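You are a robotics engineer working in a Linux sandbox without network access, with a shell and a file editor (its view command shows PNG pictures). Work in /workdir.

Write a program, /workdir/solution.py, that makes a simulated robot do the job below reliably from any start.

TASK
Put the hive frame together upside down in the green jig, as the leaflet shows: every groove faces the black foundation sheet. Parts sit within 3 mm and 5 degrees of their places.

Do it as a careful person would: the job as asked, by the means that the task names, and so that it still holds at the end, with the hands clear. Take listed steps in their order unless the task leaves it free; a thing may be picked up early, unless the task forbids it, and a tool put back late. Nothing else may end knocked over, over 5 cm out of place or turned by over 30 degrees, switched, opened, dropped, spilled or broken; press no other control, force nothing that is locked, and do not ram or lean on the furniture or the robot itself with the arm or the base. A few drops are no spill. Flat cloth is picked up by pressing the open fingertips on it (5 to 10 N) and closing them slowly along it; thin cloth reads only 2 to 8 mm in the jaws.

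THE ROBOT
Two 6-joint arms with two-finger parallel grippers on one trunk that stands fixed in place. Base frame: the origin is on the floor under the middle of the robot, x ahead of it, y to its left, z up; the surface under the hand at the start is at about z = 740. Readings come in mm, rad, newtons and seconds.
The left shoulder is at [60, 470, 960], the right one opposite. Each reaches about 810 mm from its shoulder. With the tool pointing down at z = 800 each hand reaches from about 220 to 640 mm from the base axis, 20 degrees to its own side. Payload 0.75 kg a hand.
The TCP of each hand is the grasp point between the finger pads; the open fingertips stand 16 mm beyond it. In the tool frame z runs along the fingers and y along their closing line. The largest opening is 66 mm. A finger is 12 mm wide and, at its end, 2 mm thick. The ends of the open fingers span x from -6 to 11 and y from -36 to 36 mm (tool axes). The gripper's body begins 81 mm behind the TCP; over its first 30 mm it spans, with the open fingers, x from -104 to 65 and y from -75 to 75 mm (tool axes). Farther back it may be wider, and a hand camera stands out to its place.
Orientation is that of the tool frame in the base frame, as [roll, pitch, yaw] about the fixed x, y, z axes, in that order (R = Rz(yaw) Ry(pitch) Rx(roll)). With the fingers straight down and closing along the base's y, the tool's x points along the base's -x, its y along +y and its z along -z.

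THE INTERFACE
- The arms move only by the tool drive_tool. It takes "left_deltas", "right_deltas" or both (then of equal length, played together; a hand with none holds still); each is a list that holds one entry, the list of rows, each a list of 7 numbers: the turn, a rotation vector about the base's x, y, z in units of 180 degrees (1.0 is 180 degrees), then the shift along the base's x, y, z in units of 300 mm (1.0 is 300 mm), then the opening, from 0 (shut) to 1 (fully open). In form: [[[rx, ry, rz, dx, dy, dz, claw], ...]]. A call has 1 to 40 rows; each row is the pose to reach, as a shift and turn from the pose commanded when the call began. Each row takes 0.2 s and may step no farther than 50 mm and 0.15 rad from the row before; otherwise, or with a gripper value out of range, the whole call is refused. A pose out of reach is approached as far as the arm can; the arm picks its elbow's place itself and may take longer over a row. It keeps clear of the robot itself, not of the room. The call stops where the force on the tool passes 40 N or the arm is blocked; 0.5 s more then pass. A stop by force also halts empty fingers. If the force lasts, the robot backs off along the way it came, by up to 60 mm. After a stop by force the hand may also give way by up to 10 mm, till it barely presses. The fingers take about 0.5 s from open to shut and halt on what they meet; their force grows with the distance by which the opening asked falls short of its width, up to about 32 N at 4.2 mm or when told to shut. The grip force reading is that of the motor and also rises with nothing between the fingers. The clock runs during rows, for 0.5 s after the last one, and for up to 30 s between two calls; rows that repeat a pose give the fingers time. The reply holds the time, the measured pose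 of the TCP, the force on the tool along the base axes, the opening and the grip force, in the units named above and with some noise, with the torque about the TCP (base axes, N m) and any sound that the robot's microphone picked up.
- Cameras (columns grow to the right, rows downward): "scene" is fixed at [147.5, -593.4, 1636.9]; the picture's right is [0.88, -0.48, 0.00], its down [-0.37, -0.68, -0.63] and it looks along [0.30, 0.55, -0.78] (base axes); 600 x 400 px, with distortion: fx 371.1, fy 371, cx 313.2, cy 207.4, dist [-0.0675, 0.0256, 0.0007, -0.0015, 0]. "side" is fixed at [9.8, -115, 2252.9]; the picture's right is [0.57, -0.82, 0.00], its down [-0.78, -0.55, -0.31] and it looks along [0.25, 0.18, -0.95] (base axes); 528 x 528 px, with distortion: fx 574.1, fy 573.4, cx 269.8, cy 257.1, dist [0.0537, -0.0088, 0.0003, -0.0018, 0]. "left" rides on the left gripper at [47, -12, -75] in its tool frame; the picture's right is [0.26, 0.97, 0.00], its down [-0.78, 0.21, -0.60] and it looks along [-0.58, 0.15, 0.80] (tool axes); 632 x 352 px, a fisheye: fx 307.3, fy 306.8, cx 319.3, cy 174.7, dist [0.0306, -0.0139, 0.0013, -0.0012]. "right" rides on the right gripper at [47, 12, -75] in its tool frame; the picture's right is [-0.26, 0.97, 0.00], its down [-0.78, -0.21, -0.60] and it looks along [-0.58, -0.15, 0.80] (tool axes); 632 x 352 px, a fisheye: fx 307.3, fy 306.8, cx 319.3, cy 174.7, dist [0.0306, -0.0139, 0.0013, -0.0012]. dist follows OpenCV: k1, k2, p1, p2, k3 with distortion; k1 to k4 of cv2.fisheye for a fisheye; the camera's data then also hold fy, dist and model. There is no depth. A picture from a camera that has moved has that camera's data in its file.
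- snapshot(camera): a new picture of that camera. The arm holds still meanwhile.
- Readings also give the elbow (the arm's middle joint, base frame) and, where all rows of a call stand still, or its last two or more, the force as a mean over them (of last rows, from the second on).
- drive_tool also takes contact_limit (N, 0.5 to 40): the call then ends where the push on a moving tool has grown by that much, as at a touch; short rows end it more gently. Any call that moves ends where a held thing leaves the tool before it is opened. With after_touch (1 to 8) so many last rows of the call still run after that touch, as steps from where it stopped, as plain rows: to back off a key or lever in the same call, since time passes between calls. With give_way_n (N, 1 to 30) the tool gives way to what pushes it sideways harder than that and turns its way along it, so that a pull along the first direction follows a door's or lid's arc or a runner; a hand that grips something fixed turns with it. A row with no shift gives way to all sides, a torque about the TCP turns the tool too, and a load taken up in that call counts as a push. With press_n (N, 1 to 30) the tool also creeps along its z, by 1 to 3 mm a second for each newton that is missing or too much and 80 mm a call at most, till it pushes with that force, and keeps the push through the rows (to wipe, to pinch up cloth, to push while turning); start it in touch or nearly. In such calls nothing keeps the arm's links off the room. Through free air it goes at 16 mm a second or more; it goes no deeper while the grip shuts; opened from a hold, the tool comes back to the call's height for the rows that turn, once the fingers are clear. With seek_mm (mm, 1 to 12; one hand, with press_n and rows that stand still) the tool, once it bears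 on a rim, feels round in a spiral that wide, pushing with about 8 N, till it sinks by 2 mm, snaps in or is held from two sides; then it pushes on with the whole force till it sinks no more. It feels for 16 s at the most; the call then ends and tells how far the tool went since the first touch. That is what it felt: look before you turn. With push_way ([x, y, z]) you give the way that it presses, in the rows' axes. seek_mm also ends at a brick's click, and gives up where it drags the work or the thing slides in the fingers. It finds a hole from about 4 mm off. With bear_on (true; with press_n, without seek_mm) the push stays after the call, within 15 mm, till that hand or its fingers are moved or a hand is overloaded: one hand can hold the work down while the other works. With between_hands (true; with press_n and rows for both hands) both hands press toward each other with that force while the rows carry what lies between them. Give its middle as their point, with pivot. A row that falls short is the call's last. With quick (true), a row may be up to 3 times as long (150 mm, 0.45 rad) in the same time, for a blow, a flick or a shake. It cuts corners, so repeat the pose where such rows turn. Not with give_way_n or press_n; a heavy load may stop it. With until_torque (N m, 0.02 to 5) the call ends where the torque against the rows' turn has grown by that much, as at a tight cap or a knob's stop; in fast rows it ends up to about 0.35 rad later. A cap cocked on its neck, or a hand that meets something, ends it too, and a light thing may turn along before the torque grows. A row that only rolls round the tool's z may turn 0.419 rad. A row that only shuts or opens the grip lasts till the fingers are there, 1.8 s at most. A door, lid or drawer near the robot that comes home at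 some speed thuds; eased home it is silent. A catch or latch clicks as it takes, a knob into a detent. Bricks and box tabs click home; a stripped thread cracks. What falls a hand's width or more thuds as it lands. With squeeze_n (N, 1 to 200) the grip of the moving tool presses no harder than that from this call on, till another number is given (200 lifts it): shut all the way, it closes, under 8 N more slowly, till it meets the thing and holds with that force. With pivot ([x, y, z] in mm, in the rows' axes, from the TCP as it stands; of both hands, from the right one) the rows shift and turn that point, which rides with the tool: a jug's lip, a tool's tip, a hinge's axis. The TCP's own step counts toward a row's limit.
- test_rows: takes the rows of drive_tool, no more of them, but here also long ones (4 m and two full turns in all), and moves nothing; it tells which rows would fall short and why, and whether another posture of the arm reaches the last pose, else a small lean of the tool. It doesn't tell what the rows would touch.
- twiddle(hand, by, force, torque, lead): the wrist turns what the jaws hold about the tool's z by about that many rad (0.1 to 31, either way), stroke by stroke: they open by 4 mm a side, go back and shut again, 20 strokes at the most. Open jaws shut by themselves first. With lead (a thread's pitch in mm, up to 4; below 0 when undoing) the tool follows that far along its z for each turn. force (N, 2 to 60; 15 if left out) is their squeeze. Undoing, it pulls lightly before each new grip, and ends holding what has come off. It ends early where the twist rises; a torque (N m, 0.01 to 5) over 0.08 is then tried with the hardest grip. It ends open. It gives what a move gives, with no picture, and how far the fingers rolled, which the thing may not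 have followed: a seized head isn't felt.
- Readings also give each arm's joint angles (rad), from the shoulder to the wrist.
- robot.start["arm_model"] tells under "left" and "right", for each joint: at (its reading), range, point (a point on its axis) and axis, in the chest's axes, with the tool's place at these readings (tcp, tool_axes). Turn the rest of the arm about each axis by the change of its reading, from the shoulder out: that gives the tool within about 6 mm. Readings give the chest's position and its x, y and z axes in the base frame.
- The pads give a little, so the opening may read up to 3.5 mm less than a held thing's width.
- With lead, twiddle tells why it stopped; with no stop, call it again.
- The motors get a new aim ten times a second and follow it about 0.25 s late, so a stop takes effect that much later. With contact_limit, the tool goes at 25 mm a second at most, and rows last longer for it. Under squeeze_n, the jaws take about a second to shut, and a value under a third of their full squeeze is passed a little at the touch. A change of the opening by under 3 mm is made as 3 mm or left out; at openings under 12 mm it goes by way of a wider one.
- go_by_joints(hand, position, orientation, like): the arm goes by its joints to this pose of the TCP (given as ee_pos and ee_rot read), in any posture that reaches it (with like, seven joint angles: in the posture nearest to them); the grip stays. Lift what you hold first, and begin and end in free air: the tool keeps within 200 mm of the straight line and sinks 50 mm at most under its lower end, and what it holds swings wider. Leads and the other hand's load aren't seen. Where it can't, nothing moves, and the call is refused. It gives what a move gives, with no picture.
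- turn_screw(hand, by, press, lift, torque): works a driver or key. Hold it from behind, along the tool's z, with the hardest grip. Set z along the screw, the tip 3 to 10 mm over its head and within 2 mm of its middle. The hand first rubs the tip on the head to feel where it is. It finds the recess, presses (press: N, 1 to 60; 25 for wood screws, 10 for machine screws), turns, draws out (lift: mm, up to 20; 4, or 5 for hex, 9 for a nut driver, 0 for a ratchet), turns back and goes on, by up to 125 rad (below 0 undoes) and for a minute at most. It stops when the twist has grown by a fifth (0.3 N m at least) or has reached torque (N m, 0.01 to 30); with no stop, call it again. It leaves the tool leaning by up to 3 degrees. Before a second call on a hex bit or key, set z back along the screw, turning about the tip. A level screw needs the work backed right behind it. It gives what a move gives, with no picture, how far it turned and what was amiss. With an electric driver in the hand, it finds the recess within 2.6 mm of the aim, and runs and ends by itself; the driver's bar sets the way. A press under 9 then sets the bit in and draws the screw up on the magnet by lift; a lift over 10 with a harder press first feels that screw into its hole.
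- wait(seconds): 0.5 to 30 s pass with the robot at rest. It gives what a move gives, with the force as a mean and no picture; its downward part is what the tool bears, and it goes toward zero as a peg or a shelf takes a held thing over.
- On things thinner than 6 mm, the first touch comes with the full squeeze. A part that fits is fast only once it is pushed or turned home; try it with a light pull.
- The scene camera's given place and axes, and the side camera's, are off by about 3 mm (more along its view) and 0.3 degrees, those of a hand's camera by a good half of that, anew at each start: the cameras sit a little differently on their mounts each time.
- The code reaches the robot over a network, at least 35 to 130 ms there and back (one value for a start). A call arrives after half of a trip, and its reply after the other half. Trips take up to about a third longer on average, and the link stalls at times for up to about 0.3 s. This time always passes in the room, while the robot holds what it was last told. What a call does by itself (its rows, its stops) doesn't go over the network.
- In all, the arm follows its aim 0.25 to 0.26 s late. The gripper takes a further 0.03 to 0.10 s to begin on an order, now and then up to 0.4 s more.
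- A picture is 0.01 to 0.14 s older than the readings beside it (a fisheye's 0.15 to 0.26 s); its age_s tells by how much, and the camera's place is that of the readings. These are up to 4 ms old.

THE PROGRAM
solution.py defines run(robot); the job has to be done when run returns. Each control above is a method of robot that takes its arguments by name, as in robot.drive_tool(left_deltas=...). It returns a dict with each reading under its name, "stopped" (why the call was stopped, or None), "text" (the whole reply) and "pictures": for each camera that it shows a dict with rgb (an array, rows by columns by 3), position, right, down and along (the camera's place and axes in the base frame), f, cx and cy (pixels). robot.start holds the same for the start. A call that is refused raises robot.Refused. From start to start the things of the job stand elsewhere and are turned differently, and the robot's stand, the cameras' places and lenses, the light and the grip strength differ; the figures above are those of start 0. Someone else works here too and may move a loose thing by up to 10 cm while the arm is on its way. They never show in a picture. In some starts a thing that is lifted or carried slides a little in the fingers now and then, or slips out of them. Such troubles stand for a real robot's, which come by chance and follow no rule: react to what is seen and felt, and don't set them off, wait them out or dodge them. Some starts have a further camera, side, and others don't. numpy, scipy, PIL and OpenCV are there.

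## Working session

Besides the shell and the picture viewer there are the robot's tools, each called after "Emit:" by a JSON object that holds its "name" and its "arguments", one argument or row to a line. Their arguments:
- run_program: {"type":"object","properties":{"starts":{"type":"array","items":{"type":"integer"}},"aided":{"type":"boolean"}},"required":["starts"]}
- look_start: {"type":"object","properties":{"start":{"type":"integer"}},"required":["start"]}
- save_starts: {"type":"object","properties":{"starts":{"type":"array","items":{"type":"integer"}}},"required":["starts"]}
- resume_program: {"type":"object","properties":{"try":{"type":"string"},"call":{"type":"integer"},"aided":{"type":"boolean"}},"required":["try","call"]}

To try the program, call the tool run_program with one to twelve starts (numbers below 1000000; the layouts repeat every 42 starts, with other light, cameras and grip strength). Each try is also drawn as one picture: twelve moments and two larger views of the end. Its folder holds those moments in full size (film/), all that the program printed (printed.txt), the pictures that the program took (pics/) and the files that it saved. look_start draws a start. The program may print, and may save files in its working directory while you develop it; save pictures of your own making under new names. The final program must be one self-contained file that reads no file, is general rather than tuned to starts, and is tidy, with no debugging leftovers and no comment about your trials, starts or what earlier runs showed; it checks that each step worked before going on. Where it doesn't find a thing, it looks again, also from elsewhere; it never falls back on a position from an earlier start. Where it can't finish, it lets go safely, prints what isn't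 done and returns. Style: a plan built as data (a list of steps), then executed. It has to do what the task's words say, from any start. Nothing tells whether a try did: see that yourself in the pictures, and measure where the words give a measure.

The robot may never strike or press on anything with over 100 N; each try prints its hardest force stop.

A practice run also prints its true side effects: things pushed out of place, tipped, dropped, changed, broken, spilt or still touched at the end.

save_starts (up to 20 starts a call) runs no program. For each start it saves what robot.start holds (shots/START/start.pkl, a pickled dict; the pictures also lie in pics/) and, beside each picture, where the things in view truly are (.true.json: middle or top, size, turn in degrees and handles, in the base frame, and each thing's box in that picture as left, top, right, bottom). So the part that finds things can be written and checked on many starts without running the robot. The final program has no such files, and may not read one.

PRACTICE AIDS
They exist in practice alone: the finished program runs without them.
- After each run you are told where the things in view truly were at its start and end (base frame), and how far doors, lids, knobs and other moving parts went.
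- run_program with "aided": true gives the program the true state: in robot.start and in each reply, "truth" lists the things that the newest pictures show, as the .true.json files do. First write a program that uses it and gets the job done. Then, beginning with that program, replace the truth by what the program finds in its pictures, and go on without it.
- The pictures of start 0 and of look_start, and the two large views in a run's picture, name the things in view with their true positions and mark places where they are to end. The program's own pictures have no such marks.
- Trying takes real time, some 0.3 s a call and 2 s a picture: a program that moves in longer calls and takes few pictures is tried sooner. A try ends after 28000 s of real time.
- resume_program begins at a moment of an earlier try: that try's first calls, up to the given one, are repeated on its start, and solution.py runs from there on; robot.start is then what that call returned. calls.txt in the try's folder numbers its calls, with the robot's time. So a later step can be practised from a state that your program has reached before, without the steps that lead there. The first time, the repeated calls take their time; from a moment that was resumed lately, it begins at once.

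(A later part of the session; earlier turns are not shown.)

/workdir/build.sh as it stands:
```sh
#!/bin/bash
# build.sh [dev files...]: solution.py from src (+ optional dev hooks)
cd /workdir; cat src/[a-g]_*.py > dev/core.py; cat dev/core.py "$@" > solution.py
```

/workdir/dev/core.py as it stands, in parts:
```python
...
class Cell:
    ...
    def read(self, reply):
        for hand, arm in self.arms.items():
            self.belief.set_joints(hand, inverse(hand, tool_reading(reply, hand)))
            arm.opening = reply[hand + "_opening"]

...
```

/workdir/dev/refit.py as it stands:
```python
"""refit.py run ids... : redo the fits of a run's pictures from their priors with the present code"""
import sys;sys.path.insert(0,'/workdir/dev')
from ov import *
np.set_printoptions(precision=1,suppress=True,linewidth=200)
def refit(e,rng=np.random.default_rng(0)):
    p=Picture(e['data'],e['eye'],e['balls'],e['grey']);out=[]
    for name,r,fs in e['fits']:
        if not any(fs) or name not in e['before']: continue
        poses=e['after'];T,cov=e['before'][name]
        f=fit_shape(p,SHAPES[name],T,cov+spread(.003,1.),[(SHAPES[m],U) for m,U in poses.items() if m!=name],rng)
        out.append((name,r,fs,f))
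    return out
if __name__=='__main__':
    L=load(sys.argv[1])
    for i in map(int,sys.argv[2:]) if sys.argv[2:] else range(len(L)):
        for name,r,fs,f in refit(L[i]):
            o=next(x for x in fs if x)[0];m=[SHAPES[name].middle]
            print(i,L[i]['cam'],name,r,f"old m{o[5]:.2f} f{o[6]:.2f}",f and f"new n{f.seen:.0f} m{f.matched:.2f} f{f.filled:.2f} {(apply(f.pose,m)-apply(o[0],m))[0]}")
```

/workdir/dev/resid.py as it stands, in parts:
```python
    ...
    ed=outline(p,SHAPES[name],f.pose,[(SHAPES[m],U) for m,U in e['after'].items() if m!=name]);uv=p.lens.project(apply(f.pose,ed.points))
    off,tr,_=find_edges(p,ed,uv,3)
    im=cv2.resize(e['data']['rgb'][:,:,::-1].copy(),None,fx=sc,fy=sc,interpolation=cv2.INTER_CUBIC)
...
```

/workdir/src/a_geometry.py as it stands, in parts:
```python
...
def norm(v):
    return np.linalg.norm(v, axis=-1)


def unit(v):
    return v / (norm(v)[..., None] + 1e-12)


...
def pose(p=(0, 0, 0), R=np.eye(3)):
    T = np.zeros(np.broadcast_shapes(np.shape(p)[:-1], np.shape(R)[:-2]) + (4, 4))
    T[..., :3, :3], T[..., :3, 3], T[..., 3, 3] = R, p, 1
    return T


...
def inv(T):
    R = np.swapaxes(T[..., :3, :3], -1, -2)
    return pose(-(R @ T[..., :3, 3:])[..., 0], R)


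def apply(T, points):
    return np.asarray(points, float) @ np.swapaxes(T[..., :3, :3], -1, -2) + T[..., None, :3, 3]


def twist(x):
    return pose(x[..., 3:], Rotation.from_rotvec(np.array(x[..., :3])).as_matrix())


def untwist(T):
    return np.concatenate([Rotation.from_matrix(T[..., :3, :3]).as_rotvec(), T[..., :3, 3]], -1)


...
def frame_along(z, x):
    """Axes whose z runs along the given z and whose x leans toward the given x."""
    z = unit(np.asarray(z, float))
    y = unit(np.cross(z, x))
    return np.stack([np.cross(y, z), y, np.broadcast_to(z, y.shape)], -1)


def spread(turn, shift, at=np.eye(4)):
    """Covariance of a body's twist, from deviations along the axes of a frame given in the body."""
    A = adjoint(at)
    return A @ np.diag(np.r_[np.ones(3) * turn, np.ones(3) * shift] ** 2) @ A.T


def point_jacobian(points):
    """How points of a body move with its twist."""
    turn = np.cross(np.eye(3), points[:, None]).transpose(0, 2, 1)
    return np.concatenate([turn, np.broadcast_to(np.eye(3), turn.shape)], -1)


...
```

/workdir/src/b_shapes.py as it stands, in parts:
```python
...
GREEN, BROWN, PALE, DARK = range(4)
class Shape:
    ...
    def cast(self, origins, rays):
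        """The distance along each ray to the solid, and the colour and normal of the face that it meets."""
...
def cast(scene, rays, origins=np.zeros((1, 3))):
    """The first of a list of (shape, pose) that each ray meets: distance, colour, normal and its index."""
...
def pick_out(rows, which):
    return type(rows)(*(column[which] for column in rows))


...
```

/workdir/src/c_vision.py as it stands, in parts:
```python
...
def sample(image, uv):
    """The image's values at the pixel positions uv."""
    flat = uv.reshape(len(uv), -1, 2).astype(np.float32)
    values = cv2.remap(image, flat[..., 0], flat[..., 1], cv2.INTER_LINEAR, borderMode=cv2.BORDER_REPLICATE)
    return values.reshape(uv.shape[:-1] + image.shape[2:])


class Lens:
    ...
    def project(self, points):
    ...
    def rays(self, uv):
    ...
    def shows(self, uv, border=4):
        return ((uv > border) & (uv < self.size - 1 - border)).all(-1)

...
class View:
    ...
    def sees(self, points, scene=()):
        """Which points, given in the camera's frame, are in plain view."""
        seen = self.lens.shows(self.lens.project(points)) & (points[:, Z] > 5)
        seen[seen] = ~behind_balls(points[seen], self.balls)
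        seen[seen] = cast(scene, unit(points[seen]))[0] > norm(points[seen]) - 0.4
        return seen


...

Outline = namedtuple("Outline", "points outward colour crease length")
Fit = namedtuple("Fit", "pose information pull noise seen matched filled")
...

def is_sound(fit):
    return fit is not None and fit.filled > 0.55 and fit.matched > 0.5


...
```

```bash
cd /workdir; python3 - <<'E'
f='src/c_vision.py'
s=open(f).read()
a=s.index('Outline = namedtuple'); b=s.index("def is_sound")
s=s[:a]+'''Outline = namedtuple("Outline", "points outward colour crease narrow length")
Fit = namedtuple("Fit", "pose information pull noise seen matched filled")
PALE_BLOOM = 0.3


def outline(view, shape, T, others):
    """The shape's edges in view, with their outward directions in the picture and what lies on their inner side."""
    lens, scene = view.lens, [(shape, T)] + others
    seen = view.sees(apply(T, shape.points), scene)
    points = shape.points[seen]
    uv = lens.project(apply(T, points))
    along = lens.project(apply(T, points + shape.tangents[seen])) - uv
    outward = unit(along)[:, ::-1] * [1, -1]
    (_, colour_a, normal_a, thing_a), (_, colour_b, normal_b, thing_b) = (
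        cast(scene, lens.rays(uv + side * outward)) for side in (-0.9, 0.9))
    swapped = thing_a != 0
    outward[swapped] *= -1
    deeper = cast(scene[:1], lens.rays(uv - 3.2 * outward))[2]
    narrow = (deeper * np.where(swapped[:, None], normal_b, normal_a)).sum(1) < 0.9
    crease = colour_a == colour_b
    keep = ((thing_a == 0) | (thing_b == 0)) & (norm(along) > 0.15) & ~(crease & ((normal_a * normal_b).sum(1) > 0.9))
    columns = (points, outward, np.where(swapped, colour_b, colour_a), crease, narrow, np.minimum(norm(along), 1))
    return pick_out(Outline(*columns), keep)


def too_few(edges):
    return edges.length[~edges.crease].sum() < 12


def edge_jacobian(lens, T, edges):
    """How far the edges move outward in the picture with the thing's twist."""
    seen = apply(T, edges.points)
    by_point = np.stack([lens.project(seen + 0.01 * axis) - lens.project(seen) for axis in T[:3, :3].T], -1) * 100
    return np.einsum("ni,nij->nj", edges.outward, by_point @ point_jacobian(edges.points))


def edge_profiles(picture, edges, T, reach):
    """Across each edge point: offsets, how much each looks like that edge, the slope, and whether its colour lies inside."""
    steps = np.arange(-reach - 3, reach + 3.01, 0.5)
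    line = picture.lens.project(apply(T, edges.points))[:, None] + steps[:, None] * edges.outward[:, None]
    beside = edges.outward[:, None, ::-1] * [1, -1]
    strips = [sample(picture.smooth, line + k * beside) for k in (-1, 0, 1)]
    profile = sum(strips) / 3
    slope = np.pad(norm(profile[:, 2:] - profile[:, :-2]), ((0, 0), (1, 1)))
    own = sample(picture.maps, line)[np.arange(len(line)), :, edges.colour]
    inner, outer = (own[:, :-12] + own[:, 2:-10]) / 2, (own[:, 10:-2] + own[:, 12:]) / 2
    possible = np.minimum(inner / 0.4, 1)
    likely = np.maximum(~edges.crease[:, None] * (inner - outer), 0.5 * possible)
    before, here, after = slope[:, 4:-8], slope[:, 6:-6], slope[:, 8:-4]
    peak = (here >= slope[:, 5:-7]) & (here > slope[:, 7:-5]) & (here > 4)
    parallel = here ** 2 / (here ** 2 + norm(strips[2] - strips[0])[:, 6:-6] ** 2 + 1e-6)
    offsets = steps[6:-6] + np.clip(0.5 * (before - after) / np.minimum(before - 2 * here + after, -1e-3), -0.5, 0.5)
    offsets -= PALE_BLOOM * (~edges.crease & (edges.colour == PALE))[:, None]
    return offsets, peak * likely * parallel * here / (here + 10), possible[:, 2 * reach]


def find_edges(picture, edges, T, reach):
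    """For each edge point: the offset to the picture's edge, the trust in it, and whether its colour lies inside."""
    offsets, scores, inside = edge_profiles(picture, edges, T, reach)
    scores = scores * np.exp(-0.5 * (offsets / reach) ** 2)
    best = np.arange(len(scores)), scores.argmax(1)
    return offsets[best], np.where(scores[best] > 0.13, scores[best], 0), inside


def climb(score, mean, scatter, to_pixels, finest, rng):
    """The point, in standard deviations, that best weighs a score against its own size, by ever narrower sampling."""
    for _ in range(7):
        width = np.sqrt(((to_pixels @ scatter) ** 2).sum(1).mean())
        if width < finest:
            break
        tries = mean + np.vstack([np.zeros(6), rng.normal(size=(500, 6)) @ scatter.T])
        best = tries[np.argsort((tries ** 2).sum(1) / 2 - score(tries, width))[:24]]
        mean = best[:8].mean(0)
        scatter = np.linalg.cholesky(1.3 * np.cov(best.T) + 0.04 * scatter @ scatter.T)
    return mean


def fit_by_colour(picture, edges, guess, root, rng):
    """Where the outline best has the thing's colour inside and not outside."""
    rim = pick_out(edges, rng.permutation(np.flatnonzero(~edges.crease))[:160])

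    def score(tries, width):
        blur = float(np.clip(0.35 * width, 1, 8))
        maps = cv2.GaussianBlur(picture.maps, (0, 0), blur)
        uv = picture.lens.project(apply(guess @ twist(tries @ root.T), rim.points))
        contrast = sample(maps, uv - (1.5 + blur) * rim.outward) - sample(maps, uv + (1.5 + blur) * rim.outward)
        return 60 * (contrast[:, np.arange(len(rim.colour)), rim.colour] * picture.lens.shows(uv)).mean(1)

    return climb(score, np.zeros(6), 1.4 * np.eye(6), edge_jacobian(picture.lens, guess, rim) @ root, 2.0, rng)


def fit_by_edges(picture, edges, guess, root, start, rng):
    """Where, within a few pixels of the start, most of the thing's edges lie on edges of the picture."""
    edges = pick_out(edges, rng.permutation(len(edges.points))[:320])
    T = guess @ twist(root @ start)
    offsets, scores, _ = edge_profiles(picture, edges, T, 8)
    scores *= (edges.length * np.where(edges.narrow & ~edges.crease, 0.5, 1))[:, None]
    to_pixels = edge_jacobian(picture.lens, T, edges) @ root
    shifts = np.arange(-10, 10.01, 0.5)

    def score(tries, width):
        table = (scores[..., None] * np.exp(-0.5 * ((offsets[..., None] - shifts) / max(0.6, 0.4 * width)) ** 2)).max(1)
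        index = np.clip(np.round(2 * (tries - start) @ to_pixels.T + 20), 0, 40).astype(int)
        return 100 * table[np.arange(len(table)), index].sum(1) / edges.length.sum()

    scatter = np.linalg.inv(np.eye(6) / 1.5 ** 2 + to_pixels.T @ to_pixels / len(to_pixels) / 1.6 ** 2)
    return climb(score, start, np.linalg.cholesky(scatter), to_pixels, 0.45, rng)


def edge_information(lens, T, edges, weight, offset):
    """What offsets of the edges tell about the twist, given that the whole outline may look a bit wide or narrow."""
    J = np.column_stack([edge_jacobian(lens, T, edges), ~edges.crease, offset])
    sums = J.T @ (J * (weight * edges.length * np.where(edges.narrow, 0.4, 1))[:, None])
    sums -= np.outer(sums[6], sums[6]) / (sums[6, 6] + 1 / 0.3 ** 2)
    return sums[:6, :6], sums[:6, 7]


def fit_noise(T, edges):
    """The part of a fit's error that more edge points don't average out."""
    centre = edges.points.mean(0)
    sight = centre - inv(T)[:3, 3]
    return spread(0.003, 0.1 + norm(sight) * np.array([0.0006, 0.0006, 0.004]),
                  pose(centre, frame_along(sight, [0.31, 0.57, 0.76])))


def fit_shape(picture, shape, guess, covariance, others, rng):
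    """Fit the shape near the guessed pose. None if too little of it is in view."""
    covariance = covariance + spread(1e-4, 0.02)
    root, prior = np.linalg.cholesky(covariance), np.linalg.inv(covariance)
    edges = outline(picture, shape, guess, others)
    if too_few(edges):
        return None
    start = fit_by_colour(picture, edges, guess, root, rng)
    if start.any():
        edges = outline(picture, shape, guess @ twist(root @ start), others)
        if too_few(edges):
            return None
    T = guess @ twist(root @ fit_by_edges(picture, edges, guess, root, start, rng))
    for reach in (3, 3, 2, 2, 2):
        offset, trust, inside = find_edges(picture, edges, T, reach)
        weight = trust / (1 + (4 * offset / reach) ** 2) ** 2 * (2 / reach) ** 2
        information, pull = edge_information(picture.lens, T, edges, weight, offset)
        step = np.linalg.solve(information + prior, pull - prior @ untwist(inv(guess) @ T))
        T, pull = T @ twist(step), pull - information @ step
    offset, trust, inside = find_edges(picture, edges, T, 3)
    matched = (trust > 0) & (offset < 1.2) & (offset > np.where(edges.narrow, -3.5, -1.2))
    rim = edges.length * ~edges.crease
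    return Fit(T, information, pull, fit_noise(T, edges), rim.sum(), matched @ rim / rim.sum(), inside @ rim / rim.sum())


'''+s[b:]
open(f,'w').write(s)
s=open('dev/resid.py').read().replace("find_edges(p,ed,uv,3)","find_edges(p,ed,f.pose,3)");open('dev/resid.py','w').write(s)
E
./build.sh dev/hooks.py; time python3 dev/refit.py 12 | awk '{printf "%s;", $0; if (NR%2==0) print ""}'
```

```text
4 left jig True old m0.87 f0.84 new n449 m0.84 f0.92 [ 0.3  0.3 -0.7];5 left jig True old m0.86 f0.79 new n135 m0.83 f0.92 [-0.7  0.1 -0.1];
6 left jig False old m0.24 f0.32 new n202 m0.24 f0.36 [-1.4  0.  -0.1];7 right jig True old m0.90 f0.83 new n483 m0.87 f0.97 [-0.1 -0.4 -0.9];
8 right jig True old m0.86 f0.73 new n180 m0.81 f0.87 [ 0.2 -0.3 -0.6];12 right jig True old m0.91 f0.79 new n200 m0.89 f0.95 [-0.2  0.2 -0.7];
12 right top bar True old m0.63 f0.94 new n226 m0.96 f1.00 [0.1 0.  0.1];12 right rest True old m0.77 f0.68 new n244 m0.66 f0.76 [-0.  -0.   0.3];
12 right bottom bar True old m0.58 f0.93 new n181 m0.98 f1.00 [ 0.1 -0.   0.6];13 right top bar True old m0.58 f0.60 new n194 m0.90 f1.00 [0.2 0.  0.2];
13 right rest True old m0.73 f0.71 new n55 m0.65 f0.99 [0.8 0.4 0.2];13 right bottom bar True old m0.71 f0.81 new n95 m0.75 f1.00 [ 0.   0.1 -0. ];
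14 right jig True old m0.86 f0.74 new n188 m0.84 f0.92 [-0.  0. -1.];14 right top bar True old m0.93 f0.97 new n200 m0.97 f1.00 [ 0.  -0.   0.1];
14 right rest True old m0.91 f0.74 new n175 m0.82 f0.95 [0.2 0.1 0.6];14 right bottom bar True old m0.53 f0.93 new n158 m1.00 f1.00 [ 0.  -0.3  0. ];
15 right top bar True old m0.95 f0.90 new n135 m0.97 f1.00 [-0.  -0.1 -0.1];15 right rest True old m0.95 f0.77 new n91 m0.93 f0.99 [0.1 0.  0.1];
15 right bottom bar True old m0.90 f0.79 new n34 m0.86 f1.00 [ 0.1  0.9 -0.2];16 left jig True old m0.84 f0.77 new n550 m0.89 f0.97 [-0.5  0.1 -0.5];
16 left top bar True old m0.81 f0.82 new n182 m0.82 f0.99 [-0.  -0.3  1.2];17 left jig True old m0.83 f0.73 new n337 m0.89 f0.96 [ 1.3  0.6 -0.2];
17 left top bar True old m0.89 f0.87 new n120 m0.86 f1.00 [ 0.  -0.3  1. ];18 left jig True old m0.89 f0.79 new n382 m0.88 f0.95 [ 0.9  0.2 -0.2];
18 left top bar True old m0.79 f0.85 new n119 m0.71 f1.00 [ 0.  -0.   0.1];19 left jig True old m0.76 f0.61 new n416 m0.82 f0.91 [-0.1  0.2 -0. ];
19 left top bar None old m0.39 f0.78 new n76 m0.63 f1.00 [-0.  -0.8  0. ];20 left jig True old m0.79 f0.63 new n374 m0.81 f0.90 [-0.1  0.2 -0. ];
20 left top bar True old m0.77 f0.79 new n119 m0.79 f1.00 [-0.1 -0.1 -0. ];21 left jig True old m0.80 f0.64 new n365 m0.82 f0.89 [-0.1  0.2 -0. ];
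21 left top bar True old m0.82 f0.81 new n131 m0.77 f1.00 [0.  0.  0.1];22 left jig True old m0.76 f0.60 new n414 m0.82 f0.90 [-0.1  0.2 -0. ];
22 left top bar True old m0.75 f0.73 new n72 m0.71 f0.99 [-0.1 -0.1  0.2];23 left jig True old m0.78 f0.61 new n398 m0.83 f0.90 [-0.1  0.2 -0.1];
23 left top bar True old m0.82 f0.80 new n88 m0.76 f1.00 [-0.1 -0.   0.1];24 left jig False old m0.61 f0.50 new n290 m0.70 f0.87 [-0.2  0.3 -0.1];
24 left top bar True old m0.80 f0.68 new n125 m0.87 f0.92 [ 0.   0.1 -0.2];25 left jig None old m0.62 f0.51 new n290 m0.67 f0.86 [-0.3  0.3 -0.1];
25 left top bar True old m0.79 f0.69 new n124 m0.87 f0.92 [ 0.   0.1 -0.1];26 left jig True old m0.88 f0.83 new n412 m0.91 f0.95 [ 0.8 -0.2 -0.4];
26 left top bar True old m0.97 f0.94 new n96 m0.98 f1.00 [-0.2 -0.1  0.6];26 left rest True old m0.93 f0.81 new n28 m0.96 f1.00 [ 0.1 -0.1  0.2];
26 left bottom bar True old m0.47 f0.87 None;27 left jig True old m0.84 f0.83 new n312 m0.73 f0.97 [-1.  -0.4 -0.3];
27 left top bar True old m0.95 f0.93 new n109 m0.95 f0.97 [-0.1 -0.1  0.4];28 left jig True old m0.73 f0.74 new n309 m0.73 f0.97 [-1.  -0.4 -0.1];
28 left top bar True old m0.95 f0.93 new n110 m0.95 f0.97 [-0.  -0.1  0.2];29 left end bar A True old m0.86 f0.81 new n159 m0.91 f0.99 [-0.  -0.2 -0.4];
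29 left rack True old m0.76 f0.75 new n111 m0.84 f0.99 [-0.4 -0.4 -0.4];29 left end bar B True old m0.68 f0.73 new n73 m0.79 f0.99 [-0.3 -0.5  0.1];
29 left sheet True old m0.99 f0.76 new n114 m0.98 f0.99 [0.1 0.2 0.7];30 left end bar A False old m0.18 f0.25 new n88 m0.89 f1.00 [-0.1 -0.4  0.4];
30 left rack True old m0.79 f0.78 new n148 m0.77 f0.99 [ 0.  -0.1  0.2];30 left end bar B None old m0.69 f0.52 new n68 m0.86 f1.00 [-0.8 -0.2  0.2];
30 left sheet None old m0.46 f0.42 new n100 m0.55 f0.67 [-0.6 -0.4 -0.8];
real	0m4.180s
user	0m7.431s
sys	0m0.330s
```

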